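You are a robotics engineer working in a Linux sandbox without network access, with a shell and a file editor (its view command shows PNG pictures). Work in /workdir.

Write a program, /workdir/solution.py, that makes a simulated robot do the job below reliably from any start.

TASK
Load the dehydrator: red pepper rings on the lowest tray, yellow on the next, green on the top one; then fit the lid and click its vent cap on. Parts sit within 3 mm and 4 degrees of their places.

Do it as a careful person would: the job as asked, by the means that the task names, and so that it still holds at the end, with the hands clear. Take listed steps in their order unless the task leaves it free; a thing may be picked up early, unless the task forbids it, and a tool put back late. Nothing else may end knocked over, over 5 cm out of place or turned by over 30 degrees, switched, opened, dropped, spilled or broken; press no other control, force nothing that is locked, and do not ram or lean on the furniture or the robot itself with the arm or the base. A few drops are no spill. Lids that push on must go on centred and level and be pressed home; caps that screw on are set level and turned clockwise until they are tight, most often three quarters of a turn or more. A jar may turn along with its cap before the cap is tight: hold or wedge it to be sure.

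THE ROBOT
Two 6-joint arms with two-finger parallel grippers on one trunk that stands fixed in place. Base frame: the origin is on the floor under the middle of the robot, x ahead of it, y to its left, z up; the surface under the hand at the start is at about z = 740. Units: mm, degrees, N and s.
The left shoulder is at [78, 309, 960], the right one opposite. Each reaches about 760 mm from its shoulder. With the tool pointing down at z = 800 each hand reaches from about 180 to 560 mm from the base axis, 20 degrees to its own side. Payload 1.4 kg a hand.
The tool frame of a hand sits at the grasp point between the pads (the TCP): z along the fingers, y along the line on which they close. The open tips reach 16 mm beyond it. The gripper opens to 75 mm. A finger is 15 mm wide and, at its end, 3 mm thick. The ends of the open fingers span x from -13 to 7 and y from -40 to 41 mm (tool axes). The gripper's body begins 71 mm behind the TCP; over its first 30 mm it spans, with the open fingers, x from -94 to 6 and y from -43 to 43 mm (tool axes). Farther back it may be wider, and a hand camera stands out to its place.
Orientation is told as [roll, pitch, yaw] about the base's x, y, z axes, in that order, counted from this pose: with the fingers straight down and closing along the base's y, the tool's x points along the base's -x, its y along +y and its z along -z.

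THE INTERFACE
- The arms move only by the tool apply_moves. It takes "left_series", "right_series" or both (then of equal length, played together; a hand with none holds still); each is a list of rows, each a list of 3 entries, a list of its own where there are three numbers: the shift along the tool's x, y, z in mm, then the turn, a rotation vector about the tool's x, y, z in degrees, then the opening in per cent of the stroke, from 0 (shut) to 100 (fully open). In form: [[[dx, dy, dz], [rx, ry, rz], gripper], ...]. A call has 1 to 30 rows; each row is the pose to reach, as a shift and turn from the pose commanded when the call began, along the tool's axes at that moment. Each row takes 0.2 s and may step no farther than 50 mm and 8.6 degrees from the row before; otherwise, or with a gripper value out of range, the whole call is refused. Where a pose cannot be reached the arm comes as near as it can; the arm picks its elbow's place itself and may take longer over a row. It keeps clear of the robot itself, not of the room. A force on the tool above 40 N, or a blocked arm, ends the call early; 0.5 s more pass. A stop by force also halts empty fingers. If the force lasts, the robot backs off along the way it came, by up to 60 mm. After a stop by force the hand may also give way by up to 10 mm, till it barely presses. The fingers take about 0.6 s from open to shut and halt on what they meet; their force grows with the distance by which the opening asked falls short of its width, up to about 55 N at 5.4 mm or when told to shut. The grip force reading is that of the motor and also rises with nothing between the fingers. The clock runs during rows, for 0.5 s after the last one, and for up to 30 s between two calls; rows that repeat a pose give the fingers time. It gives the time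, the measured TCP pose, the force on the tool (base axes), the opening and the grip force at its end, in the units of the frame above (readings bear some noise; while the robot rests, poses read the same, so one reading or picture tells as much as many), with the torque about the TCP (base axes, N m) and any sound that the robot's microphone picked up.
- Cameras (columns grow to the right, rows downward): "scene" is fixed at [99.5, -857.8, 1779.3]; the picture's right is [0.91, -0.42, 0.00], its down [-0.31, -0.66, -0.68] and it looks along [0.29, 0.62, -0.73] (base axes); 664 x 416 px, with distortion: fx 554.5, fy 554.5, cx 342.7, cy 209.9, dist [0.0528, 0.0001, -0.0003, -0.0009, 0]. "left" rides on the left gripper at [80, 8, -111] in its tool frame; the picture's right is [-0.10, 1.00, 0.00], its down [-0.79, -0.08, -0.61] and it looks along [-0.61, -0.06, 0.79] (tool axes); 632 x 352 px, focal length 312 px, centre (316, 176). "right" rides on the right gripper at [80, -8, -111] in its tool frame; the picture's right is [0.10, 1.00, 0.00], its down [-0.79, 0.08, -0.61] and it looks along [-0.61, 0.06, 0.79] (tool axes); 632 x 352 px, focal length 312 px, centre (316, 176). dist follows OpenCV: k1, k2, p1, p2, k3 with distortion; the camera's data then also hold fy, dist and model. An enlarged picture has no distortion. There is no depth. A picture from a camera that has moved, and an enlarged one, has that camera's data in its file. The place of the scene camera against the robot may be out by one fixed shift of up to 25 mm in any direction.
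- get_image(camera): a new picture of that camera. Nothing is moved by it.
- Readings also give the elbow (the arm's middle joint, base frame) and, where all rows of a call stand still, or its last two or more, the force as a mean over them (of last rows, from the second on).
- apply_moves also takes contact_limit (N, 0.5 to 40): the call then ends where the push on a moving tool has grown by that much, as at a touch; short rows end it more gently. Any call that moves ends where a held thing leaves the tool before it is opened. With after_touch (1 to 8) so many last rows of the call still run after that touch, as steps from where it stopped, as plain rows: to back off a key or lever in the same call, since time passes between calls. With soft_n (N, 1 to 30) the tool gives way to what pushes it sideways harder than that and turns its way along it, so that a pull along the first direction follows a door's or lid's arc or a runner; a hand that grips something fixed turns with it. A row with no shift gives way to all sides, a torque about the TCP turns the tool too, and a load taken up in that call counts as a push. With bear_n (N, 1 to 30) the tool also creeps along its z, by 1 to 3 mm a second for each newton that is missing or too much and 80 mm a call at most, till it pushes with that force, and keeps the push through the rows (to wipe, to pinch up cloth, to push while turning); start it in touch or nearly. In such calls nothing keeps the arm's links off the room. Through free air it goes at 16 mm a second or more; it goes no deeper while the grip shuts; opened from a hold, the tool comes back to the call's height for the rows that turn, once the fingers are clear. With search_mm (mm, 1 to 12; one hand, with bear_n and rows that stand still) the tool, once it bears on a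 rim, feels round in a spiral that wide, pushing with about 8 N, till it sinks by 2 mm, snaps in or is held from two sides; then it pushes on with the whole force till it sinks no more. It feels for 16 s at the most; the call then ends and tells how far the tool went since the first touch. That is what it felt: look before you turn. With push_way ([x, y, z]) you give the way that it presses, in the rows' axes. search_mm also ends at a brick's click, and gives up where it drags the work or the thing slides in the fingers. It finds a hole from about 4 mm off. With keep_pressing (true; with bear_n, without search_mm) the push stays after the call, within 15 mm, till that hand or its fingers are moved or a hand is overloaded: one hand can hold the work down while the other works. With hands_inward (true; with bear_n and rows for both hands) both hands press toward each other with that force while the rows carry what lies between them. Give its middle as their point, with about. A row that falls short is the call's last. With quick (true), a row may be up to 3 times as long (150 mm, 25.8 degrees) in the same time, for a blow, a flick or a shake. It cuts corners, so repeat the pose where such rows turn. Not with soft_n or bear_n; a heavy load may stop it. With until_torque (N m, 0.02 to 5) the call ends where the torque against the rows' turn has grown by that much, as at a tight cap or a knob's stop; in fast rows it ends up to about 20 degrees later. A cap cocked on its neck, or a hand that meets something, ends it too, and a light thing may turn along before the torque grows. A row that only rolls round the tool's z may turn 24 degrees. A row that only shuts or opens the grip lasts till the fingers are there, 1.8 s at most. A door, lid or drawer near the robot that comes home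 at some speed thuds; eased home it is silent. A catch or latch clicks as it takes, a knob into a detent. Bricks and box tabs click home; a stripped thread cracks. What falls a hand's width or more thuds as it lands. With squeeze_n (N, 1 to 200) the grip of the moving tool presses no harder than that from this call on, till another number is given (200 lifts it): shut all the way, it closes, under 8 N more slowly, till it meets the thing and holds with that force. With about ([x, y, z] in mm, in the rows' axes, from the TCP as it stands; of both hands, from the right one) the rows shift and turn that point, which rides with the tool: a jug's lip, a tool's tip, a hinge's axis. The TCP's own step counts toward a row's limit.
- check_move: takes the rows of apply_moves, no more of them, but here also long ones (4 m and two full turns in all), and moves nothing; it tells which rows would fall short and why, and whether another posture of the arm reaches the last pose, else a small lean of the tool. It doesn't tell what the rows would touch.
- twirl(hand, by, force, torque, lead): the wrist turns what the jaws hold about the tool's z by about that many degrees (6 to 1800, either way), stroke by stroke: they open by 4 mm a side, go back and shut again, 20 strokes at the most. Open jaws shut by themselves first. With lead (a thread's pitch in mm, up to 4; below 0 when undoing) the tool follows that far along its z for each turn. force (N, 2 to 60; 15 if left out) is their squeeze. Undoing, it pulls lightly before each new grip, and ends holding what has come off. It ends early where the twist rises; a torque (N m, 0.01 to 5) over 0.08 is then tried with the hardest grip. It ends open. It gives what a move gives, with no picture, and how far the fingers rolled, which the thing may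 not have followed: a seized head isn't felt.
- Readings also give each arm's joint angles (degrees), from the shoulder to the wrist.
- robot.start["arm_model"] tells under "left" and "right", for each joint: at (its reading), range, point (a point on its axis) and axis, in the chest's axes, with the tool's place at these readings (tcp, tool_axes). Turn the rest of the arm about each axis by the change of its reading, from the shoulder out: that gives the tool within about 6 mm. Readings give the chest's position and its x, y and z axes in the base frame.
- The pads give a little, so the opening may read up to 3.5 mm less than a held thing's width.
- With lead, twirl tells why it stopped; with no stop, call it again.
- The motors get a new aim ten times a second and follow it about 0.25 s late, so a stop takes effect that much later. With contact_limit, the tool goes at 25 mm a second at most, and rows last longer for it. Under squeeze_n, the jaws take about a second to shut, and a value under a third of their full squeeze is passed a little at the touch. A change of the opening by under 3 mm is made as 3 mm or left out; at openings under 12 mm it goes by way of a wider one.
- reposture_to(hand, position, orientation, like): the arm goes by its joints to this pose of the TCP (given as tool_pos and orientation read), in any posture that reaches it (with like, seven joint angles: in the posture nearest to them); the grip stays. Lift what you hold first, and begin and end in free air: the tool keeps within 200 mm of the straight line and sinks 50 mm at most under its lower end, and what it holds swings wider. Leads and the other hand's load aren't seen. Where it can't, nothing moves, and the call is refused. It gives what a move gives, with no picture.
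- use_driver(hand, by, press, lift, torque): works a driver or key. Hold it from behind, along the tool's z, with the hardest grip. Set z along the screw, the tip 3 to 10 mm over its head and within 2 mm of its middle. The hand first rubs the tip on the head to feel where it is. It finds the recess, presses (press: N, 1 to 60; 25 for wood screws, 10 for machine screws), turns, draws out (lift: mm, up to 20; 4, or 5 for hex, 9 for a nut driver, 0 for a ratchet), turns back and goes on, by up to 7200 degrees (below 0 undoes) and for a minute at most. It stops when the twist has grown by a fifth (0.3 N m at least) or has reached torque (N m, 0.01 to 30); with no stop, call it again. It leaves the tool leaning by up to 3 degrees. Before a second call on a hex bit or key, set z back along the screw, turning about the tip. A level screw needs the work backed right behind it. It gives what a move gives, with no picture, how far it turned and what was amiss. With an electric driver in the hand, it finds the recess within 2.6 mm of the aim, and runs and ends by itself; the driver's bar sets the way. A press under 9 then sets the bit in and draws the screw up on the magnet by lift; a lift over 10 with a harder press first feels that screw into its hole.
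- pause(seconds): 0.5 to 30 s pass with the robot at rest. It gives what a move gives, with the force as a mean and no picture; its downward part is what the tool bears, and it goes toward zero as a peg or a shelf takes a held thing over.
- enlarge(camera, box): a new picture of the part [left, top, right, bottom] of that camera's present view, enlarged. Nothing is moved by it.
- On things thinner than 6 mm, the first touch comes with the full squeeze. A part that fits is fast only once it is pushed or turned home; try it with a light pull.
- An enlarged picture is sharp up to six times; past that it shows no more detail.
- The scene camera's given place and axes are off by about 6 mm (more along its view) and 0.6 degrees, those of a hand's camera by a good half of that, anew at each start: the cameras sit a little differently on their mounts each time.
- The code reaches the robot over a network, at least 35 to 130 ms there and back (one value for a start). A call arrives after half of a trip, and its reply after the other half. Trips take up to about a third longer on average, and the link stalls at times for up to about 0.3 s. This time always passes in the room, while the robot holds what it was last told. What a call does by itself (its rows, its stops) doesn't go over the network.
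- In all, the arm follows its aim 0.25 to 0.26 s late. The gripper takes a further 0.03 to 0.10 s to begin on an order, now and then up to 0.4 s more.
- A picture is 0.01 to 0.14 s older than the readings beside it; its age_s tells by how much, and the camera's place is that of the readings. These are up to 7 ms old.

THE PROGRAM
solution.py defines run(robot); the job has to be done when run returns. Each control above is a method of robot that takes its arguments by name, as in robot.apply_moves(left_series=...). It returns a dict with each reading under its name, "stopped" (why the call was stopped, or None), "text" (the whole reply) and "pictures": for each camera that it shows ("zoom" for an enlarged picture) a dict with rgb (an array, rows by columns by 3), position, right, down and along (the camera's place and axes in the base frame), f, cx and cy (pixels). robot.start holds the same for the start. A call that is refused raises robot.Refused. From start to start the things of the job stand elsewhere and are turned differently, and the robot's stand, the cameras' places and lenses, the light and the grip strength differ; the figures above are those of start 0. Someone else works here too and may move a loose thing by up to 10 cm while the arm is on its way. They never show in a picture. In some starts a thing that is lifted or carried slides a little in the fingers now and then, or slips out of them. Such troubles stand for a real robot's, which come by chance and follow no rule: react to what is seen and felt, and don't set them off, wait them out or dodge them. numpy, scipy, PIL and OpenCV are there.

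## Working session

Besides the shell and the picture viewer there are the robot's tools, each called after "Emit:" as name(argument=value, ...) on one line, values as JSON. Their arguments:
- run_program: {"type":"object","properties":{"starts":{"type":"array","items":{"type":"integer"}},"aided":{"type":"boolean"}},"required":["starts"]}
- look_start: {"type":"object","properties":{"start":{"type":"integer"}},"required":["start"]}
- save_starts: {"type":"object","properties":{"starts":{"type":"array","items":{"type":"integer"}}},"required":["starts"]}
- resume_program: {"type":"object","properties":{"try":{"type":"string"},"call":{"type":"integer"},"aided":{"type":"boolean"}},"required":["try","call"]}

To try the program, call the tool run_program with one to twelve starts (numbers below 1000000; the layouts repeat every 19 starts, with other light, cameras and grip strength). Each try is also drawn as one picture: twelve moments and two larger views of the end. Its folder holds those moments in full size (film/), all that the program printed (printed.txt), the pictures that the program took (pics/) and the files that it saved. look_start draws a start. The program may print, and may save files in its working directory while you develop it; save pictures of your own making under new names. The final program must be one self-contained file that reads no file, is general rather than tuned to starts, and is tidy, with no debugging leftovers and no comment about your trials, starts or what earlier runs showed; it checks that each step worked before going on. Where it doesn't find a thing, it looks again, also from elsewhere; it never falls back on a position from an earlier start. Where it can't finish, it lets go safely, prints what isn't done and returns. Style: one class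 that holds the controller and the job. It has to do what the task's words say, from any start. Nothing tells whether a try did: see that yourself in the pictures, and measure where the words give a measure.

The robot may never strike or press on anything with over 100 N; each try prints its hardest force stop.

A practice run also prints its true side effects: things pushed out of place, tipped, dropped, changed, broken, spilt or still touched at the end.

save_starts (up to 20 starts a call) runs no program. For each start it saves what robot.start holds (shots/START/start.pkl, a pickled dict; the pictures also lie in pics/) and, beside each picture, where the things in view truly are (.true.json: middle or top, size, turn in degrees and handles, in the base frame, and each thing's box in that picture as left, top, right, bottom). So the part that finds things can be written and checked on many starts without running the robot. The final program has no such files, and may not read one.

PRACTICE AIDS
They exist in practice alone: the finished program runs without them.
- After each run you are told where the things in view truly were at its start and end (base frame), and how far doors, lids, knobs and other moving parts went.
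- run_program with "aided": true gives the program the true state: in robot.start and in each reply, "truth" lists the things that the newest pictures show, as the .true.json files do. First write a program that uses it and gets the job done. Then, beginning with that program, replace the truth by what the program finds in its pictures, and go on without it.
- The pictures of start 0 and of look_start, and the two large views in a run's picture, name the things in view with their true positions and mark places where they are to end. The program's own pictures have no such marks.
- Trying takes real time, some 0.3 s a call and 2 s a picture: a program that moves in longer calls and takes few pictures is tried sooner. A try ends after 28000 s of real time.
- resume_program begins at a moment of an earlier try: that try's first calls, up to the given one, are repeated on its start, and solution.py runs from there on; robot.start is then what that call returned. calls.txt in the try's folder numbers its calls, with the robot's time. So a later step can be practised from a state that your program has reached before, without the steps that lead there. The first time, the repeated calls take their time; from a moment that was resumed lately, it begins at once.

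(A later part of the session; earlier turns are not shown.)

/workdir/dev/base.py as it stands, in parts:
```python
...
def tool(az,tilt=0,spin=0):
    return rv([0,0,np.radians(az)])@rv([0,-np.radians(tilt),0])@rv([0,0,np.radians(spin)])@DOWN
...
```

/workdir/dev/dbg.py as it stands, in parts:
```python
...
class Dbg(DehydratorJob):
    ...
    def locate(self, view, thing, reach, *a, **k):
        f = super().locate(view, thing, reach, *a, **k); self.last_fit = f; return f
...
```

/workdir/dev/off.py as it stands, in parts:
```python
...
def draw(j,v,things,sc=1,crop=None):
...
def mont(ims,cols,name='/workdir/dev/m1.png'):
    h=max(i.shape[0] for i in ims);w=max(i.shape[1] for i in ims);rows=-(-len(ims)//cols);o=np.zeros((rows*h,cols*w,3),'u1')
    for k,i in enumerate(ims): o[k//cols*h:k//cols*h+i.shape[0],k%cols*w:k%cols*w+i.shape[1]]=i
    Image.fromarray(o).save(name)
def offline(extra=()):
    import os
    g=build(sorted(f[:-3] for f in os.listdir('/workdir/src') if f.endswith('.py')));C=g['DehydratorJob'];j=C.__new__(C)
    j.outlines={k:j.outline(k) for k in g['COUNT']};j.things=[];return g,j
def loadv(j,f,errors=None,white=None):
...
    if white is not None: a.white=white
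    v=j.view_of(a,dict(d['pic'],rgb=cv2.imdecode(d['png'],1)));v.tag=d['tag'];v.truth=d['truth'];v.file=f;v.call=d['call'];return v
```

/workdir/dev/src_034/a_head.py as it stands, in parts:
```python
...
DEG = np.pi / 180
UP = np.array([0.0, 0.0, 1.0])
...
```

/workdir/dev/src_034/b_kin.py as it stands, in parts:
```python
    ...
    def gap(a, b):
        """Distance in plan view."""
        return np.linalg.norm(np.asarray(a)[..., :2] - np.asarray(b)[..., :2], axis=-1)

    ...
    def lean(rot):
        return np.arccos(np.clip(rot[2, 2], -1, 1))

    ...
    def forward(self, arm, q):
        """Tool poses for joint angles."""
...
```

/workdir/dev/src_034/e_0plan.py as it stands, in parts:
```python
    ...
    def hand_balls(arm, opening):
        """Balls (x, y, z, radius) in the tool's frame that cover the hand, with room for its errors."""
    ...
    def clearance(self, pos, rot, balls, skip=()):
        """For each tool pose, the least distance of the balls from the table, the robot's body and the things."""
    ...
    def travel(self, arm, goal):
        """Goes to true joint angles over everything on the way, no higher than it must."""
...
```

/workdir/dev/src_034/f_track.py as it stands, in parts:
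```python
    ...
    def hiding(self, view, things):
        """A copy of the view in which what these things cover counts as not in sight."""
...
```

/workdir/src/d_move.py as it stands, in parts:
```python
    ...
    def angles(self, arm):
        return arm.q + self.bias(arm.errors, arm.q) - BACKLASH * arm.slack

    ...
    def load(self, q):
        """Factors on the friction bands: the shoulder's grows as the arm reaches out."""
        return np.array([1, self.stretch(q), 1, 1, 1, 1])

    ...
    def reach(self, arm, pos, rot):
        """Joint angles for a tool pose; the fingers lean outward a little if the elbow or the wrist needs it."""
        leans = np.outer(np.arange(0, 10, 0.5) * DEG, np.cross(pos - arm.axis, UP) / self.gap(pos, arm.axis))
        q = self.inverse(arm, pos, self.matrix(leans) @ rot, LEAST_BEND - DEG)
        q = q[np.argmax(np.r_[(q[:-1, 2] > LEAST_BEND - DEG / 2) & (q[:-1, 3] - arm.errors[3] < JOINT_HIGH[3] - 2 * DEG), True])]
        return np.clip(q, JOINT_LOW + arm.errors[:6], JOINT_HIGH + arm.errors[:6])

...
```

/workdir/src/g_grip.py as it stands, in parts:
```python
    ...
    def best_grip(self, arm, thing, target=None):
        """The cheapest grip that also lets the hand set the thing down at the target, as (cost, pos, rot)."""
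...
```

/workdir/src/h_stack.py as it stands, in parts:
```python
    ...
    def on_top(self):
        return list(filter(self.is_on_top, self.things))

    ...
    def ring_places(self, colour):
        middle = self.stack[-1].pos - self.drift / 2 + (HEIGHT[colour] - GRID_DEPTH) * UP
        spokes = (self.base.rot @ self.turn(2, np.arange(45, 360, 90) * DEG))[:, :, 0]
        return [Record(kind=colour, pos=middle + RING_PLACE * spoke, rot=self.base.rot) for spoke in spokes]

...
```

```bash
cd /workdir; cat src/i_hand.py; cat dev/dbg.py; cat dev/full.py; cat src/z_run.py
```

```text
    # ---------------------------------------------------------------- taking and putting

    def has_hold(self, arm):
        return abs(arm.opening - WIDTH[arm.held.kind]) < 9

    def carried(self, arm):
        pos, rot = self.pose(arm)
        return Record(kind=arm.held.kind, pos=pos + rot @ arm.held.pos, rot=rot @ arm.held.rot)

    def hold(self, arm, thing):
        pos, rot = self.pose(arm)
        arm.held = Record(kind=thing.kind, pos=(thing.pos - pos) @ rot, rot=rot.T @ thing.rot)

    @staticmethod
    def is_edge_on(view, thing):
        """Whether the camera is too low to tell the thing's place."""
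        return (view.pos - thing.pos) @ thing.rot[:, 2] < 18

    def refit_held(self, arm, view):
        """Measures how the thing sits in the fingers, in which it may have slid or swung; tells whether it is there."""
        if not self.has_hold(arm):
            return False
        thing, small = self.carried(arm), RADIUS[arm.held.kind] < 50
        if self.is_edge_on(view, thing):
            return True
        turns = np.arange(-15, 16, 5) * DEG if small else (0.0,)
        fits = [thing] if self.refit(view, thing, 6, (5, 6 * DEG), turns) else []
        if not fits or thing.match < 0.58:
            slides = np.array(list(itertools.product(np.arange(-10, 11, 1.5), [0], np.arange(-3, 12, 1.5), range(-36, 37, 6 if small else 2))))
            slid = self.best_pose(view, self.carried(arm), slides[:, :3] @ view.tool.T, np.outer(slides[:, 3] * DEG, view.tool[:, 1]))
            fits += [slid] if self.refit(view, slid, 3, (5, 6 * DEG), turns) else []
        if fits:
            self.hold(arm, max(fits, key=lambda fit: fit.match))
        return bool(fits)

    def sight(self, arm, thing):
        """Corrects the pose of a loose thing under the hand; tells whether it is there."""
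        view = self.look(arm)
        if self.is_edge_on(view, thing) or self.refit(view, thing):
            return True
        for found in self.discover(view, thing.pos - HEIGHT[thing.kind] * UP, 35, [thing.kind])[:1]:
            thing.pos = found.pos
        return self.refit(view, thing, 12, (8, 6 * DEG), np.arange(-8, 9, 8) * DEG)

    def give_up(self, arm, pos, rot):
        """Backs off from a tool pose that did not work, so that another one is chosen next."""
        arm.failures.append((pos, rot))
        self.rise(arm)

    def take(self, arm, thing, grip):
        """Grips a thing and lifts it; tells whether the hand has it."""
        def above(height):
            return thing.pos + thing.rot @ grip.pos + height * UP, thing.rot @ grip.rot

        rule = GRIPS[thing.kind]
        self.use(arm)
        arm.grip = rule.opening
        self.hover(arm, *above(0))
        for height in (15, 0):
            if not (self.sight(arm, thing) and self.move_to(arm, *above(height))):
                self.give_up(arm, *above(0))
                return False
        self.settle(arm, *above(0), (0.4, 0.4, 0.7, 15, 15, 15), tries=4)
        self.set_grip(arm, 0, squeeze_n=rule.squeeze)
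        self.hold(arm, thing)
        self.forget(thing)
        self.rise(arm)
        if self.refit_held(arm, self.look(arm)):
            return True
        self.set_aside(arm)
        return False

    def tool_for(self, arm, target, height):
        """The tool pose that holds the thing so high over the target."""
        rot = target.rot @ arm.held.rot.T
        return target.pos + height * UP - rot @ arm.held.pos, rot

    def let_go(self, arm):
        """Opens the fingers and draws them off upward; the thing is loose again."""
        thing, arm.held = self.carried(arm), None
        thing.placed, thing.range = False, 0.0
        self.set_grip(arm, arm.opening + 12)
        self.things.append(thing)
        self.rise(arm)
        return thing

    def carry_to(self, arm, target):
        """Brings the held thing over the target; tells whether it is still held."""
        self.hover(arm, *self.tool_for(arm, target, 0))
        return self.refit_held(arm, self.look(arm))

    def set_down(self, arm, spot):
        """Sets the held thing on a spot of the table; tells whether it got there."""
        spot = self.handiest(arm, spot)
        if spot is None:
            return False
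        self.carry_to(arm, spot)
        if self.has_hold(arm):
            self.move_to(arm, *self.tool_for(arm, spot, 8))
            self.move_to(arm, *self.tool_for(arm, spot, -2), learning=0)
        if self.has_hold(arm):
            self.let_go(arm)
        return arm.held is None

    def set_aside(self, arm):
        """Empties the hand: sets down what it holds on a free spot, or looks for what it has lost."""
        kind, here = arm.held.kind, self.pose(arm)[0]
        for spot in self.free_spots(kind, here):
            if not self.has_hold(arm) or self.set_down(arm, spot):
                break
        if arm.held and self.has_hold(arm):
            raise Trouble(f'there is no room to set down the {kind}')
        if arm.held:
            arm.held, here = None, np.r_[self.pose(arm)[0][:2], BOARD_Z]
            self.set_grip(arm, STROKE)
            view = self.look_at(arm, here, 360)
            if view:
                self.note(view, here, 250)
                self.note_top(view, COLOURS if kind in COLOURS else [kind])

    def guide(self, arm, target, height):
        """Brings a ring or the cap to that height over its place by pictures of both; tells whether it got there."""
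        weights = (1.5, 1.5, 0.4, 40, 40, 30) if target.kind == 'cap' else (1, 1, 0.5, 8, 8, 55)
        for more in (9, 0, 0, 0, 0):
            shift = self.refit_stack(self.look(arm))
            if shift is None or not self.refit_held(arm, self.look(arm, self.carried(arm).pos, 34)):
                return False
            target.pos = target.pos + shift
            pose = self.tool_for(arm, target, height + more)
            if self.pose(arm)[0][2] > pose[0][2] + 5:
                self.move_to(arm, *pose)
            elif not self.settle(arm, *pose, weights, arm.held.pos, 3) and not more:
                break
        return self.has_hold(arm)

    def click_on(self, arm, target):
        """Slides the cap over the lid's tube and presses it down, harder each time, till it is heard to snap."""
        self.snapped = False
        for _ in range(4):
            if not self.guide(arm, target, ENGAGE['cap'] + 4):
                return False
            self.ease(arm, target, 5)
            if not self.refit_held(arm, self.look(arm, self.carried(arm).pos, 34)):
                return False
            if self.carried(arm).pos[2] - target.pos[2] < ENGAGE['cap'] - 3.5:
                self.ease(arm, target, 0)
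                for force in PRESS_FORCES:
                    if not self.snapped:
                        self.read(self.robot.apply_moves(**{arm.name + '_series': [[[0, 0, 0], [0, 0, 0], 0]] * 10},
                                                         bear_n=force, push_way=(-UP @ self.pose(arm)[1]).tolist()))
                self.relax(arm)
            if self.snapped:
                return True
            self.ease(arm, target, ENGAGE['cap'] + 12)
        return False

    def seat(self, arm, target):
        """Lowers a tray or the lid till its foot drops into the rim, trying the likeliest places in turn.

        Where it stays on the rim, it leans toward the right place."""
        places = np.array([(x, y, 0) for x in np.arange(-8, 8.1, 0.5) for y in np.arange(-8, 8.1, 0.5)])
        odds = -0.5 * (places ** 2).sum(1) / 2.2 ** 2
        for _ in range(12):
            there = Record(pos=target.pos + places[odds.argmax()], rot=target.rot)
            pose = self.tool_for(arm, there, ENGAGE[target.kind] + 3.5)
            self.move_to(arm, *pose)
            self.settle(arm, *pose, (1.5, 1.5, 0.4, 70, 70, 20), arm.held.pos)
            tried = self.carried(arm).pos - target.pos
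            self.ease(arm, target, -2)
            if not self.refit_held(arm, self.look(arm)):
                return False
            thing = self.carried(arm)
            if self.is_seated(thing, target):
                return True
            odds += np.tanh((places - tried)[:, :2] @ thing.rot[:2, 2] / (2 * DEG)) - 3 * np.exp(-(self.gap(places, tried) / 1.6) ** 2)
            self.ease(arm, target, ENGAGE[target.kind] + 4)
        return False

    def nudge(self, arm, shift):
        """Shifts the top of the stack within its play: the fingers shut on it about the place where it should be."""
        top = self.stack[-1]
        offsets, rots = self.grips(top.kind)
        offsets, rots = offsets @ top.rot.T + shift + (GRIPS[top.kind].depth - NUDGE_DEPTH) * UP, top.rot @ rots
        askew = abs(np.cross(rots[..., 1], shift / np.linalg.norm(shift))[..., 2])
        cost = self.pose_costs(arm, top.pos + offsets - 6 * UP, rots, GRIPS[top.kind].opening, []) + 12 * askew
        best = np.unravel_index(cost.argmin(), cost.shape)
        if cost[best] == np.inf:
            return
        offset, rot, arm.grip = offsets[best], rots[best], GRIPS[top.kind].opening
        self.hover(arm, top.pos + offset, rot)
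        for height in (12, 0, 0, 0, 0):
            if self.refit_stack(self.look(arm)) is None:
                break
            goal = top.pos + offset + height * UP
            if self.pose(arm)[0][2] > goal[2] + 6:
                self.move_to(arm, goal, rot)
            elif not self.settle(arm, goal, rot, (1.8, 1.8, 0.45, 10, 10, 10), tries=3) and not height:
                self.set_grip(arm, 0, squeeze_n=RING_GRIP.squeeze)
                self.set_grip(arm, GRIPS[top.kind].opening)
                break
        self.rise(arm)

    def drag(self, thing, plan):
        """Draws a thing over the table with the tips of the shut fingers, and looks where it has got to."""
        arm, press = plan.arm, DRAGS[thing.kind][2] * UP
        self.use(arm)
        arm.grip = 0.0
        self.hover(arm, thing.pos + plan.start, plan.rot)
        for height in (26, 4):
            if not ((plan.blind or self.sight(arm, thing)) and self.move_to(arm, thing.pos + plan.start + height * UP, plan.rot)):
                self.give_up(arm, thing.pos + plan.start, plan.rot)
                return
        self.settle(arm, thing.pos + plan.start + 4 * UP, plan.rot, (0.25, 0.25, 0.3, 5, 5, 5), tries=3)
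        path, last = thing.pos + plan.start + plan.path, plan.path[-1] - plan.path[-2]
        for point in (*path, path[-1] + 0.7 * last, path[-1] + 0.2 * last):
            self.move_to(arm, point - press, plan.rot, learning=0)
        thing.pos = thing.pos + plan.path[-1]
        self.rise(arm)
        arm.grip = STROKE
        self.inspect(arm, thing)



# ======== development only
import pickle, time, os
from PIL import Image
np.set_printoptions(precision=2, suppress=True, linewidth=200)
LOG = open('log.txt', 'w')
def say(*a): print(*a, file=LOG, flush=True)
def kind_of(t):
    n = t['name']; return ([k for k in COUNT if k in n.split()[-1] or (k in COLOURS and n.startswith(k))] + [''])[0]
class Spy:
    limit = 1350
    def __init__(s, r, n=0): s.r = r; s.start = r.start; s.Refused = r.Refused; s.n = n; s.pics = 0; s.last = r.start; s.truth = r.start.get('truth'); s.time = 0
    def __getattr__(s, k):
        f = getattr(s.r, k)
        def call(**kw):
            s.n += 1; out = f(**kw); s.last = out; s.time = out.get('time_s', s.time)
            if out.get('truth'): s.truth = out['truth']
            if s.n == s.limit: raise Trouble('call limit')
            for a in ('left', 'right'):
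                F = np.linalg.norm(out.get(a + '_wrist_force', 0))
                if F > 22 and k == 'apply_moves' and a + '_series' in kw: say('    force', s.n, a, np.array(out[a + '_wrist_force']), 'joints', out.get(a + '_joint angles'))
            if out.get('stopped'): say('  !! STOPPED', s.n, k, out['stopped'])
            extra = [l for l in out.get('text', '').split('\n') if l.strip() and not l.startswith(('left_', 'right_', 'chest', 'time', 'head pan'))]
            if k in ('apply_moves', 'pause') and (ALLTEXT or any(w in out.get('text', '') for w in ('as far as', 'sound', 'heard', 'click', 'thud'))): say('  !! TEXT', s.n, k, extra)
            return out
        return call
class Dbg(DehydratorJob):
    tag = ''
    def __init__(self, robot, state=None):
        if state is None: super().__init__(Spy(robot)); return
        d = pickle.loads(state); self.snapped = False; self.gauge = None; self.drift = np.zeros(3); self.table = np.array([[170, -340], [860, 870.]]); vars(self).update(d); [(vars(a).setdefault("failures", []), vars(a).setdefault("calibrated", True)) for a in self.arms]; self.robot = Spy(robot, d['ncall'])
        if self.gauge and hasattr(self.gauge, 'axis'): self.gauge.foot = self.gauge.axis
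        self.outlines = {kind: self.outline(kind) for kind in COUNT}
    def checkpoint(self, name):
        pickle.dump({**{k: v for k, v in vars(self).items() if k not in ('robot', 'outlines')}, 'ncall': self.robot.n}, open('ck_%s.pkl' % name, 'wb'))
        say('CHECKPOINT', name, 'call', self.robot.n, 'time', self.robot.time)
    def view_of(self, arm, picture):
        v = super().view_of(arm, picture); r = self.robot; r.pics += 1; v.id = r.pics
        pickle.dump(dict(pic={k: x for k, x in picture.items() if k != 'rgb'}, png=cv2.imencode('.png', picture['rgb'])[1],
                         arm=Record(**{k: x for k, x in vars(arm).items() if k not in ('sights',)}), nsights=int(arm.calibrated),
                         things=self.things, stack=self.stack, board=self.board,
                         truth=r.last.get('truth'), tag=self.tag, call=r.n), open('v%03d.pkl' % r.pics, 'wb'))
        return v
    def true(self, kind, near):
        c = [t for t in (self.robot.truth or []) if kind_of(t) == kind]
        if not c: return None
        t = min(c, key=lambda t: np.linalg.norm(np.array(t['centre']) + HEIGHT[kind] / 2 * UP - near))
        return Record(pos=np.array(t['centre']) + HEIGHT[kind] / 2 * UP, yaw=t['yaw'], tilt=t['tilt'])
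    def show(self, t):
        return '%s %s yaw %.1f lean %.1f' % (t.kind, t.pos.round(1), self.heading(self.level(t.rot)[:, 0]) / DEG, self.lean(t.rot) / DEG)
    def locate(self, view, thing, reach, *a, **k):
        f = super().locate(view, thing, reach, *a, **k); self.last_fit = f; return f
    def refit(self, view, thing, *a, **k):
        p0 = thing.pos; ok = super().refit(view, thing, *a, **k); f = self.last_fit; t = self.true(thing.kind, thing.pos)
        say('   refit v%d' % view.id, self.show(thing), 'd', (f.pos - p0).round(1), 'm %.2f s %.2f' % (f.match, f.shown), '' if ok else 'FAIL', t and ('| true %s %s %s' % (t.pos, t.yaw, t.tilt)) or '')
        return ok
    def settle(self, arm, pos, rot, *a, **k):
        n = self.robot.n; m = super().settle(arm, pos, rot, *a, **k)
        say('   settle', m, 'moves', (self.pose(arm)[0] - pos).round(1), (self.vector(self.pose(arm)[1] @ rot.T) / DEG).round(1)); return m
    def set_grip(self, arm, opening, **k):
        super().set_grip(arm, opening, **k); say('   grip', self.robot.n, opening, '->', arm.opening, self.robot.last.get(arm.name + '_grip_force'))
    def follow(self, arm, path, *a, **kw):
        q0 = self.angles(arm); ok = super().follow(arm, path, *a, **kw)
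        prev = path[-2] if len(path) > 1 else q0
        if VERBOSE or not ok: say('    mv', self.robot.n, arm.name[0], 'dq', ((path[-1] - prev) / DEG).round(1), 'err', (self.angles(arm) - path[-1]) / DEG, 'xyz', (self.pose(arm)[0] - self.forward(arm, path[-1])[0]).round(1), '' if ok else 'FAIL')
        return ok
def _trace(name):
    f = getattr(DehydratorJob, name)
    def g(self, *a, **k):
        say('>' + name, self.robot.n, *[self.show(x) if hasattr(x, 'kind') else getattr(x, 'name', x if isinstance(x, str) else 'cost %.1f tilt %.0f' % (x.cost, np.arccos(-x.rot[2, 2]) / DEG) if hasattr(x, 'cost') else '') for x in a])
        self.tag = name; r = f(self, *a, **k)
        if name in ('take', 'inspect', 'seat', 'guide', 'click_on', 'rehearse', 'relay', 'set_down', 'in_place') and not r: say('<' + name, 'FAILED')
        if name in ('add_part', 'add_rings', 'clear_base'): self.checkpoint('%d_%s' % (len(self.stack), name))
        if name == 'survey': self.checkpoint('survey'); say('table', self.table.ravel(), 'card', self.card_foot, 'board', self.board.round().ravel()); [say('  thing', self.show(t)) for t in self.things]
        if name == 'measure_drift': t = self.true(self.stack[-1].kind, self.stack[-1].pos); b = self.true('base', self.base.pos); say('<drift', self.stack[-1].kind, self.drift[:2], t and b and (t.pos - b.pos)[:2])
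        if name == 'check_rings': say('<check_rings empty', len(r))
        return r
    setattr(Dbg, name, g)
for _n in 'nudge measure_drift in_place take inspect seat guide click_on relay drag set_down set_aside check_rings check_part rehearse survey add_part add_rings clear_base'.split(): _trace(_n)
VERBOSE = False
ALLTEXT = False
STATE = None
def run(robot):
    x = Dbg(robot); x.work(); say('END', x.robot.n, x.robot.time, time.process_time())

def run(robot):
    DehydratorJob(robot).work()
```

```bash
cd /workdir; cp -r src dev/src_039; cat dev/rep.py; cat dev/lg.sh; cat dev/off.py; cat dev/sv.py; ls runs | tail -30; sed -n 335,365p runs/035_start38/log.txt
```

```text
def rep(f,*ps):
    f='/workdir/src/'+f.replace('.py','')+'.py';s=open(f).read()
    for a,b in zip(ps[::2],ps[1::2]):
        assert a in s,(f,a);s=s.replace(a,b)
    open(f,'w').write(s)
def meth(f,name,new):
    import re
    f='/workdir/src/'+f.replace('.py','')+'.py';s=open(f).read()
    m=re.search(r'(    @staticmethod\n)?    def %s\(.*?\n\n(?=    (def |@|# --)|\Z)'%name,s,re.S);assert m,name
    open(f,'w').write(s[:m.start()]+(new.strip('\n')+'\n\n' if new else '')+s[m.end():])
#!/bin/bash
# brief log of unusual events: lg.sh RUN [max lines]
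for d in /workdir/runs/$1*; do echo "=== $(basename $d) $(grep END $d/log.txt) $(head -c 200 $d/printed.txt)"
grep -E '^[<>]|!!|FAIL|force' $d/log.txt | grep -vE '^>(in_place|check_rings|guide|inspect|take|set_down|seat|rehearse|check_part|measure_drift|add_|clear_base|survey|click_on|nudge|relay)|^<check|^<drift|heard: snap' | cut -c1-150 | head -${2:-14}; done
import sys,pickle,glob,json,time,numpy as np
from PIL import Image
np.set_printoptions(precision=2,suppress=True,linewidth=170)
def build(names):
    g={};exec(compile(''.join(open(f'/workdir/src/{n}.py').read() for n in names),'core','exec'),g);return g
import cv2
def draw(j,v,things,sc=1,crop=None):
    im=cv2.resize(np.clip(255*(np.maximum(v.rgb,0)/255)**.7,0,255).astype('u1'),None,fx=sc,fy=sc,interpolation=cv2.INTER_CUBIC)
    m=cv2.resize(v.free,None,fx=sc,fy=sc)<.5;im[m,2]=np.minimum(im[m,2].astype(int)+50,255)
    for t in things:
        if t is None: continue
        if isinstance(t,np.ndarray): cv2.circle(im,tuple(((j.project(v,t)+.5)*sc).astype(int)),3,(255,0,255),-1);continue
        S=j.in_sight(v,t,j.outlines[t.kind])
        for p in j.project(v,t.pos+S[:,:3]@t.rot.T): cv2.circle(im,tuple(np.round((p+.5)*sc-.5).astype(int)),0,(0,255,255),-1)
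        p=j.project(v,t.pos)*sc;cv2.putText(im,'%s %.2f %.2f'%(t.kind[0],getattr(t,'match',0),getattr(t,'shown',0)),(int(p[0])-20,int(p[1])),0,.35,(255,255,255))
    return im
def mont(ims,cols,name='/workdir/dev/m1.png'):
    h=max(i.shape[0] for i in ims);w=max(i.shape[1] for i in ims);rows=-(-len(ims)//cols);o=np.zeros((rows*h,cols*w,3),'u1')
    for k,i in enumerate(ims): o[k//cols*h:k//cols*h+i.shape[0],k%cols*w:k%cols*w+i.shape[1]]=i
    Image.fromarray(o).save(name)
def offline(extra=()):
    import os
    g=build(sorted(f[:-3] for f in os.listdir('/workdir/src') if f.endswith('.py')));C=g['DehydratorJob'];j=C.__new__(C)
    j.outlines={k:j.outline(k) for k in g['COUNT']};j.things=[];return g,j
def loadv(j,f,errors=None,white=None):
    d=pickle.load(open(f,'rb'));a=d['arm'];a.calibrated=bool(d['nsights']);a.held=None;a.shift=getattr(a,'shift',np.zeros(3))
    if errors is not None: a.errors=errors;a.calibrated=True
    if white is not None: a.white=white
    v=j.view_of(a,dict(d['pic'],rgb=cv2.imdecode(d['png'],1)));v.tag=d['tag'];v.truth=d['truth'];v.file=f;v.call=d['call'];return v
# usage: sv.py run ids...   shows views with the program's idea of the things
from off import *
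g,j=offline();globals().update(g)
run=glob.glob('/workdir/runs/%s*'%sys.argv[1])[0];ims=[];raw='raw' in sys.argv
for k in [a for a in sys.argv[2:] if a.isdigit()]:
    f='%s/v%03d.pkl'%(run,int(k));d=pickle.load(open(f,'rb'));held=getattr(d['arm'],'held',None);v=loadv(j,f)
    th=[] if raw else [t for t in d.get('things',[]) if t.pos is not None and j.gap(t.pos,v.tcp)<400]
    if held and not raw: th.append(Record(kind=held.kind,pos=v.tcp+v.tool@held.pos,rot=v.tool@held.rot))
    im=draw(j,v,th);cv2.putText(im,'v%s %s'%(k,d['tag']),(4,14),0,.5,(255,255,0));ims.append(im)
mont(ims,2 if len(ims)<7 else 3);print('ok')
030_start3
031_start3
032_start3
033_start3
034_start1
034_start12
034_start14
034_start15
034_start16
034_start17
034_start18
034_start2
034_start3
034_start5
034_start7
034_start8
035_start21
035_start22
035_start23
035_start25
035_start28
035_start29
035_start30
035_start32
035_start36
035_start38
036_start22
037_start22
038_start22
039_start22
   refit v202 tray [501.4 174.9 855.8] yaw -70.0 lean 0.2 d [-0.   0.1  0. ] m 0.87 s 0.62  | true [514. 169. 856.] -60.0 0
   grip 474 44.7 -> 44.6 0.1
>check_part 475 tray
   refit v203 tray [501.1 174.4 854.9] yaw -70.2 lean 0.1 d [-0.4 -0.5 -0.9] m 0.93 s 0.86  | true [514. 169. 856.] -60.0 0
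>measure_drift 477
   refit v204 tray [501.8 175.6 855.6] yaw -69.8 lean 0.0 d [0.7 1.2 0.1] m 0.94 s 0.81  | true [514. 169. 856.] -60.0 0
<drift tray [ 0.77 -0.04] [1. 1.]
CHECKPOINT 3_add_part call 480 time 918.5
>add_rings 480 yellow
>check_rings 480 yellow
   refit v205 tray [501.5 175.1 855.4] yaw -69.9 lean 0.1 d [ 0.4  0.8 -0.1] m 0.94 s 0.84  | true [514. 169. 856.] -60.0 0
<check_rings empty 4
>inspect 482 left yellow [669.8 246.5 757.6] yaw 37.4 lean 1.4
>take 484 left yellow [665.2 246.9 755.9] yaw -51.8 lean 0.9 cost 12.0 tilt 30
   refit v207 yellow [663.4 249.3 753. ] yaw -52.6 lean 0.4 d [-1.8  2.3 -2.9] m 0.81 s 0.95  | true [673. 238. 756.] 37.0 0
   refit v208 yellow [664.7 244.5 753.3] yaw -53.3 lean 0.6 d [ 1.4 -4.8  0.3] m 0.79 s 1.00  | true [673. 238. 756.] 37.0 0
   settle 1 moves [ 1.2 -0.5  0.1] [-0.  -0.4 -0.1]
   grip 491 0 -> 53.6 6.8
   refit v209 yellow [661.3 243.9 780.5] yaw -54.3 lean 0.5 d [ 2.4 -0.8  1.6] m 0.81 s 0.80  | true [667. 237. 780.] 37.0 1
   refit v210 yellow [542.  140.2 876.1] yaw -88.7 lean 1.1 d [-0.6  1.1  0.7] m 0.79 s 0.80  | true [555. 138. 874.] 3.0 1
>guide 495 left yellow [540.3 136.6 841.3] yaw -89.5 lean 0.0 
   refit v211 tray [501.5 175.1 855.4] yaw -70.2 lean 0.0 d [ 1.1  3.4 -0.5] m 0.30 s 0.37 FAIL | true [511. 168. 856.] -60.0 0
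<guide FAILED
>set_aside 496 left
>set_down 496 left yellow [455. 480. 756.] yaw 24.5 lean 0.0
   refit v212 yellow [458.  479.2 799.5] yaw 23.6 lean 0.9 d [ 0.1  0.2 -0.1] m 0.86 s 0.80  | true [477. 466. 800.] 114.0 1
   grip 502 65.6 -> 65.5 0.1
>check_rings 503 yellow
   refit v213 tray [499.4 174.9 856.4] yaw -69.9 lean 0.2 d [-2.  -0.2  1. ] m 0.93 s 0.87  | true [511. 168. 856.] -60.0 0
<check_rings empty 4
>inspect 505 left yellow [457.  479.3 756. ] yaw 24.3 lean 0.4
```

```bash
cd /workdir/dev; cat > s1.py <<'E'
from off import *
g,j=offline();globals().update(g)
for k in (205,206,207,208,209,210,211):
    d=pickle.load(open('/workdir/runs/035_start38/v%03d.pkl'%k,'rb'));v=loadv(j,'/workdir/runs/035_start38/v%03d.pkl'%k)
    print(k,d['call'],d['tag'],v.tcp,np.degrees(v.q),[(t['name'][:8],t['centre']) for t in (d['truth'] or []) if 'tray' in t['name'] or 'base' in t['name']])
E
python3 s1.py; sed -n 478,496p ../runs/035_start38/calls.txt | cut -c1-250; python3 sv.py 035_start38 206 207 208 209 210 211
```

```text
205 482 check_rings [459.36 184.28 964.05] [-16.16  40.57  38.17 -87.65  -1.74   2.93] [('dehydrat', [513.0, 168.0, 771.0]), ('drying t', [513.0, 169.0, 812.0]), ('drying t', [514.0, 169.0, 839.0]), ('drying t', [619.0, 422.0, 757.0])]
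206 484 inspect [557.43 261.3  941.25] [ -4.42  51.7   23.68 -96.48  -1.86   2.45] [('dehydrat', [513.0, 168.0, 771.0]), ('drying t', [513.0, 169.0, 812.0]), ('drying t', [514.0, 169.0, 839.0]), ('drying t', [619.0, 422.0, 757.0])]
207 486 take [662.84 250.17 805.6 ] [  -3.57   69.88   23.06 -127.83  -10.51  -12.21] [('dehydrat', [513.0, 168.0, 771.0]), ('drying t', [512.0, 169.0, 812.0]), ('drying t', [511.0, 168.0, 839.0]), ('drying t', [619.0, 422.0, 757.0])]
208 488 take [660.04 250.84 774.1 ] [  -3.17   74.17   21.   -128.02  -11.41  -13.84] [('dehydrat', [513.0, 168.0, 771.0]), ('drying t', [512.0, 169.0, 812.0]), ('drying t', [511.0, 168.0, 839.0]), ('drying t', [619.0, 422.0, 757.0])]
209 493 take [656.12 245.88 783.65] [  -3.78   72.53   21.88 -126.78  -11.61  -14.08] [('dehydrat', [513.0, 168.0, 771.0]), ('drying t', [512.0, 169.0, 812.0]), ('drying t', [511.0, 168.0, 839.0]), ('drying t', [619.0, 422.0, 757.0])]
210 495 take [539.44 143.58 878.58] [ -14.74   41.44   57.92 -125.93  -21.04  -35.98] [('dehydrat', [513.0, 168.0, 771.0]), ('drying t', [512.0, 169.0, 812.0]), ('drying t', [511.0, 168.0, 839.0]), ('drying t', [619.0, 422.0, 757.0])]
211 496 guide [539.44 143.58 878.58] [ -14.74   41.44   57.92 -125.93  -21.04  -35.98] [('dehydrat', [513.0, 168.0, 771.0]), ('drying t', [512.0, 169.0, 812.0]), ('drying t', [511.0, 168.0, 839.0]), ('drying t', [619.0, 422.0, 757.0])]
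478 915.8 s apply_moves
479 918.5 s apply_moves
480 918.6 s enlarge
481 921.4 s apply_moves
482 921.4 s get_image
483 924.6 s apply_moves
484 924.7 s get_image
485 931.5 s apply_moves
486 931.7 s get_image
487 934.4 s apply_moves
488 934.4 s get_image
489 937.1 s apply_moves
490 939.5 s apply_moves
491 942.2 s apply_moves
492 945.1 s apply_moves
493 945.2 s get_image
494 951.3 s apply_moves
495 951.3 s get_image
496 951.5 s get_image
ok
```

View /workdir/dev/m1.png

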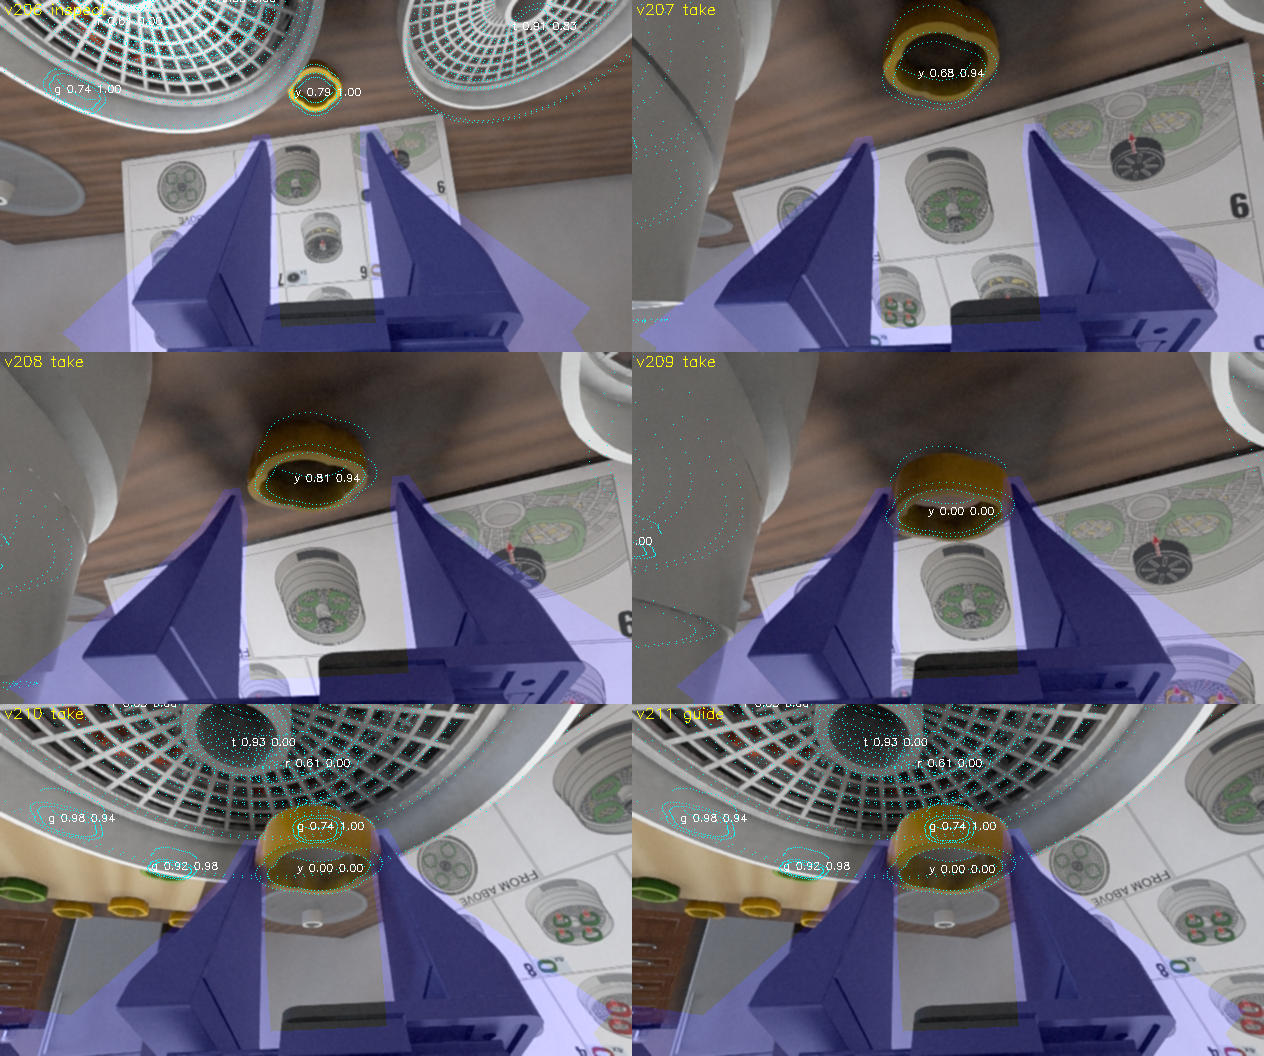

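```bash
cd /workdir/dev; cat > s2.py <<'E'
from off import *
g,j=offline();globals().update(g)
R='/workdir/runs/035_start38/'
ck=pickle.load(open(R+'ck_3_add_part.pkl','rb'));vars(j).update(ck)
d=pickle.load(open(R+'v207.pkl','rb'));j.things=d['things'];j.stack=d['stack'];j.base=j.stack[0]
v0=loadv(j,R+'v206.pkl');v1=loadv(j,R+'v207.pkl');arm=v0.arm
ring=min(j.things,key=lambda t:j.gap(t.pos,(665,247)))
print(j.card_foot,j.base.pos)
tg=j.ring_places('yellow')
gr=[j.best_grip(arm,ring,t) for t in tg];gr=min(gr,key=lambda x:x.cost);print(gr.cost)
pos,rot=ring.pos+ring.rot@gr.pos,ring.rot@gr.rot
goal=j.reach(arm,pos+40*UP,rot);print(np.degrees(goal),pos)
arm.grip=72
def fo(arm,path,pace=1):
    qs=[j.angles(arm)]+path;balls=j.hand_balls(arm,75)
    for a,b in zip(qs,qs[1:]):
        P,Rr=j.forward(arm,np.linspace(a,b,12))
        for p,r in zip(P,Rr):
            c=[j.clearance(p[None],r[None],bb[None],[t for t in j.things if not t.placed])[0] for bb in balls];k=np.argmin(c)
            print(p,round(c[k],1),balls[k],(p+r@balls[k,:3]))
        print()
j.follow=fo;j.travel(arm,goal)
for h in (15,0):
    p,r=pos+h*UP,rot;balls=j.hand_balls(arm,75);c=[j.clearance(p[None],r[None],bb[None],[t for t in j.things if not t.placed])[0] for bb in balls[:6]];print(h,np.round(c,1))
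E
python3 s2.py
```

```text
727.5343687458983 [501.46 175.15 801.42]
12.020762217151576
[  -3.36   71.38   21.85 -122.63   -9.64  -15.76] [660.95 248.66 760.21]
[557.43 261.3  941.25] 71.7 [  6.  -37.5  16.    0. ] [552.93 224.12 924.04]
[567.52 259.93 934.61] 63.9 [  6.  -37.5  16.    0. ] [562.51 222.71 917.65]
[577.5  258.61 928.1 ] 56.4 [  6.  -37.5  16.    0. ] [571.96 221.38 911.33]
[587.36 257.34 921.7 ] 49.7 [  6.  -37.5  16.    0. ] [581.29 220.11 905.09]
[597.09 256.11 915.43] 43.5 [  6.  -37.5  16.    0. ] [590.49 218.92 898.93]
[606.68 254.92 909.28] 37.8 [  6.  -40.5  16.    0. ] [598.9  214.88 892.9 ]
[616.13 253.78 903.27] 34.1 [  6.  -40.5  16.    0. ] [607.74 213.85 886.9 ]
[625.42 252.67 897.38] 33.1 [  6.  -40.5  16.    0. ] [616.45 212.89 880.98]
[634.56 251.61 891.63] 35.0 [  6.  -40.5  16.    0. ] [625.   212.   875.15]
[643.54 250.59 886.02] 38.4 [  6.   -41.77   5.     0.79] [627.67 211.83 878.85]
[652.34 249.6  880.54] 41.2 [  6.   -42.58  -2.     1.29] [631.85 211.78 878.92]
[660.95 248.66 875.21] 42.9 [  6.   -47.1  -20.     2.57] [628.41 210.78 887.89]

[660.95 248.66 875.21] 42.9 [  6.   -47.1  -20.     2.57] [628.41 210.78 887.89]
[661.37 248.63 868.44] 38.8 [  6.   -47.1  -20.     2.57] [628.9  210.75 881.28]
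[661.71 248.61 861.66] 34.9 [  6.   -51.42 -32.     3.43] [621.52 209.1  884.63]
[661.96 248.6  854.86] 30.4 [  6.   -51.42 -32.     3.43] [621.89 209.08 878.04]
[662.13 248.59 848.06] 26.6 [  6.   -51.42 -32.     3.43] [622.19 209.06 871.43]
[662.21 248.58 841.24] 22.3 [  6.   -55.23 -44.     4.29] [614.97 207.88 874.92]
[662.21 248.58 834.42] 18.1 [  6.   -55.23 -44.     4.29] [615.16 207.86 868.34]
[662.13 248.59 827.59] 14.8 [  6.   -58.86 -56.     5.14] [608.01 206.84 871.92]
[661.96 248.6  820.75] 9.9 [  6.   -58.86 -56.     5.14] [608.09 206.83 865.36]
[661.71 248.61 813.91] 6.6 [  6.   -58.86 -56.     5.14] [608.09 206.82 858.8 ]
[661.37 248.63 807.06] 6.0 [  6.   -58.86 -56.     5.14] [608.   206.82 852.23]
[660.95 248.66 800.21] 5.8 [  6.   -58.86 -56.     5.14] [607.83 206.82 845.65]

15 [ 15.9   7.1  11.7  39.2  65.9 103.3]
0 [15.9  7.1 11.7 29.9 52.9 88.7]
```

```bash
cd /workdir; grep -nE '^>(relay|clear_base|add_|drag|set_down|set_aside)|thing|FAIL' runs/035_start38/log.txt | cut -c1-140 | head -90
```

```text
4:  thing base [500.5 174.6 802. ] yaw 0.0 lean 0.0
5:  thing lid [ 740.6 -217.9  776.1] yaw -0.0 lean 0.4
6:  thing green [403.4 -55.6 762.8] yaw 2.9 lean 0.1
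7:  thing green [ 490.2 -130.5  764.1] yaw -13.1 lean 0.3
8:  thing red [ 508.3 -207.3  764.1] yaw 17.5 lean 0.5
9:  thing yellow [ 455.6 -297.2  764.9] yaw 27.2 lean 0.4
10:  thing red [ 414.5 -211.6  763.2] yaw 7.3 lean 0.3
11:  thing green [ 329.3 -275.8  764.6] yaw 37.3 lean 0.1
12:  thing red [ 318.3 -104.7  763.5] yaw 26.6 lean 0.6
13:  thing green [673.2  66.3 754.4] yaw 30.6 lean 0.2
14:  thing yellow [670.7 171.7 755.4] yaw -44.6 lean 0.4
15:  thing red [320.4  35.1 759.8] yaw -32.0 lean 2.4
16:  thing tray [618.2 431.4 783.7] yaw -0.0 lean 1.3
17:  thing cap [299.1 199.8 756. ] yaw 16.5 lean 1.0
18:  thing tray [385.7 658.4 774.8] yaw 0.0 lean 1.2
19:  thing tray [357.7 413.  774.8] yaw 0.0 lean 0.5
20:  thing yellow [ 544.2 -370.1  756.6] yaw 17.7 lean 2.8
21:  thing yellow [ 374.2 -374.5  756. ] yaw 11.3 lean 0.6
26:>add_part 115 tray
29:>clear_base 117
30:>relay 117 green [673.2  66.3 754.4] yaw 30.6 lean 0.2
33:>drag 121 green [675.2  62.3 755.6] yaw 30.3 lean 1.4 cost 12.9 tilt 40
38:<inspect FAILED
39:>relay 140 yellow [673.6 171.5 756.8] yaw -47.4 lean 0.7
41:>drag 142 yellow [678.3 168.2 758.2] yaw -48.1 lean 1.7 cost 15.3 tilt 35
83:>add_rings 204 red
130:   refit v98 red [469.2 136.  851. ] yaw -0.2 lean 23.9 d [-0.2 -0.3 -0. ] m 0.35 s 0.80 FAIL | true [473. 131. 855.] -1.0 0
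188:>relay 314 red [ 509.5 -214.9  768. ] yaw 17.5 lean 1.5
196:>set_down 326 right red [320.   0. 766.] yaw -49.1 lean 0.0
232:   refit v151 tray [501.  176.2 828.3] yaw -39.2 lean 0.0 d [-3.9 -5.7  0.2] m 0.34 s 0.25 FAIL | true [513. 169. 829.] -39.0 0
233:<in_place FAILED
237:<in_place FAILED
271:   refit v171 tray [500.6 176.5 828.7] yaw -39.2 lean 0.0 d [-3.6 -4.9 -2. ] m 0.38 s 0.21 FAIL | true [513. 169. 829.] -39.0 0
272:<in_place FAILED
317:>add_part 445 tray
320:>clear_base 447
343:>add_rings 480 yellow
356:   refit v211 tray [501.5 175.1 855.4] yaw -70.2 lean 0.0 d [ 1.1  3.4 -0.5] m 0.30 s 0.37 FAIL | true [511. 168. 856.] -60.0 0
357:<guide FAILED
358:>set_aside 496 left
359:>set_down 496 left yellow [455. 480. 756.] yaw 24.5 lean 0.0
393:>relay 535 yellow [ 452.7 -305.3  770.7] yaw 25.2 lean 1.5
401:>set_down 546 right yellow [320. -15. 766.] yaw -50.5 lean 0.0
435:>relay 591 yellow [ 374.2 -374.5  756. ] yaw 11.3 lean 0.6
443:>set_down 602 right yellow [320. -15. 766.] yaw -50.5 lean 0.0
477:>relay 639 yellow [ 544.2 -370.1  756.6] yaw 17.7 lean 2.8
485:>set_down 650 right yellow [320. -15. 766.] yaw -50.5 lean 0.0
559:   refit v315 yellow [543.7 135.  844.6] yaw 90.9 lean 0.0 d [ 3.1 -1.5  0. ] m 0.24 s 1.00 FAIL | true [551. 129. 842.] 1.0 0
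560:<in_place FAILED
601:>add_part 769 tray
604:>clear_base 771
627:>add_rings 808 green
715:>relay 908 green [618.8   6.6 755.9] yaw 28.5 lean 1.0
723:>set_down 921 right green [350. -15. 766.] yaw -47.4 lean 0.0
774:>add_part 971 lid
777:>clear_base 973
779:>relay 973 lid [ 740.6 -217.9  776.1] yaw -0.0 lean 0.4
785:>set_down 985 right lid [335.  -75.  788.5] yaw -53.7 lean 0.0
808:>add_part 1023 cap
811:>clear_base 1025
```

```bash
cd /workdir/dev; cat > s3.py <<'E'
from off import *
g,j=offline();globals().update(g)
R='/workdir/runs/035_start38/';ims=[]
for k in (151,171,211,152,314):
    d=pickle.load(open(R+'v%03d.pkl'%k,'rb'));j.things=d['things'];j.stack=d['stack'];j.base=j.stack[0];held=d['arm'].held
    v=loadv(j,R+'v%03d.pkl'%k);v.arm.held=held
    top=j.stack[-1];covers=j.on_top()+([Record(kind=held.kind,pos=v.tcp+v.tool@held.pos,rot=v.tool@held.rot)] if held else [])
    h=j.hiding(v,covers);print(k,v.tag,v.tcp,np.degrees(v.q))
    for reach in (6,9,12,16):
        t0=time.time();f=j.locate(h,top,reach,(4,4*DEG));print('  ',reach,f.pos-top.pos,round(j.lean(f.rot)/DEG,1),round(f.match,2),round(f.shown,2),round(time.time()-t0,2))
    ims.append(draw(j,h,[f]))
mont(ims,2)
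E
python3 s3.py; sed -n 225,240p ../runs/035_start38/log.txt | cut -c1-170
```

```text
151 in_place [542.21 215.5  900.22] [ -9.86  59.92  17.39 -90.72  -1.82   2.88]
   6 [-3.92 -5.68  0.16] 1.1 0.34 0.25 0.07
   9 [ 5.51 -2.43  4.61] 0.1 0.81 0.29 0.05
   12 [ 5.56 -2.47  4.43] 0.0 0.81 0.29 0.05
   16 [ 5.56 -2.47  4.43] 0.0 0.81 0.29 0.07
171 in_place [547.73 215.84 913.06] [ -9.72  59.01  16.13 -90.85  -1.87   2.62]
   6 [-3.62 -4.93 -2.02] 1.3 0.38 0.21 0.04
   9 [ 5.57 -2.74  3.15] 0.5 0.87 0.23 0.05
   12 [ 5.57 -2.74  3.15] 0.5 0.87 0.23 0.05
   16 [ 5.57 -2.74  3.15] 0.5 0.87 0.23 0.07
211 guide [539.44 143.58 878.58] [ -14.74   41.44   57.92 -125.93  -21.04  -35.98]
   6 [ 1.08  3.4  -0.48] 0.6 0.3 0.37 0.05
   9 [-3.31 -5.09  1.31] 0.5 0.86 0.4 0.05
   12 [-3.31 -5.09  1.31] 0.5 0.86 0.4 0.06
   16 [-3.31 -5.09  1.31] 0.5 0.86 0.4 0.09
152 in_place [530.62 137.52 880.67] [ -19.11   54.49   32.07 -103.82   -2.09    3.26]
   6 [ 2.46 -0.39  0.99] 0.2 0.93 0.23 0.04
   9 [ 2.46 -0.39  0.99] 0.2 0.93 0.23 0.05
   12 [ 2.46 -0.39  0.99] 0.2 0.93 0.23 0.06
   16 [ 2.46 -0.39  0.99] 0.2 0.93 0.23 0.07
314 in_place [529.05 137.59 892.79] [-19.26  58.34  22.12 -95.79  -1.71   3.25]
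   6 [ 3.54 -0.86  2.52] 0.3 0.88 0.23 0.04
   9 [ 3.53 -0.86  2.52] 0.3 0.89 0.23 0.05
   12 [ 3.53 -0.86  2.52] 0.3 0.89 0.23 0.06
   16 [ 3.53 -0.86  2.52] 0.3 0.89 0.23 0.08
>in_place 359 red [461.4 213.6 813.9] yaw 91.4 lean 0.6 red [461.5 213.7 813.9] yaw -179.5 lean 0.0
   refit v147 tray [499.2 174.7 828.1] yaw -38.8 lean 0.2 d [-1.4 -0.9  0. ] m 0.92 s 0.39  | true [513. 169. 829.] -39.0 0
   refit v148 red [460.1 212.8 814. ] yaw 90.8 lean 0.0 d [0.1 0.1 0. ] m 0.59 s 1.00  | true [475. 207. 815.] 91.0 0
>in_place 362 red [460.2 135.7 814. ] yaw 0.0 lean 0.5 red [460.8 135.  814. ] yaw -179.5 lean 0.0
   refit v149 tray [501.  176.2 828.3] yaw -38.9 lean 0.2 d [1.7 1.5 0.2] m 0.89 s 0.34  | true [513. 169. 829.] -39.0 0
   refit v150 red [462.  136.9 814.2] yaw 0.6 lean 0.0 d [ 0.  -0.2  0. ] m 0.61 s 1.00  | true [474. 130. 815.] 0.0 0
>in_place 365 red [538.5 215.4 814.2] yaw 89.8 lean 0.1 red [539.6 215.  814.2] yaw -179.5 lean 0.0
   refit v151 tray [501.  176.2 828.3] yaw -39.2 lean 0.0 d [-3.9 -5.7  0.2] m 0.34 s 0.25 FAIL | true [513. 169. 829.] -39.0 0
<in_place FAILED
>in_place 367 red [538.8 138.1 817. ] yaw 88.3 lean 0.3 red [540.3 137.2 814.2] yaw -179.5 lean 0.0
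   refit v152 tray [503.4 175.8 829.3] yaw -38.7 lean 0.2 d [ 2.5 -0.4  1. ] m 0.93 s 0.23  | true [513. 169. 829.] -39.0 0
   refit v153 red [544.7 136.3 815.2] yaw 89.4 lean 0.0 d [ 3.5 -1.4  0. ] m 0.41 s 1.00  | true [553. 130. 815.] -1.0 0
<in_place FAILED
<check_rings empty 2
>take 370 left red [544.7 136.3 815.2] yaw 89.4 lean 0.0 cost 7.4 tilt 15
   refit v154 red [541.6 137.  815.2] yaw 89.2 lean 0.3 d [-3.1  0.6  0. ] m 0.69 s 1.00  | true [553. 130. 815.] -1.0 0
```

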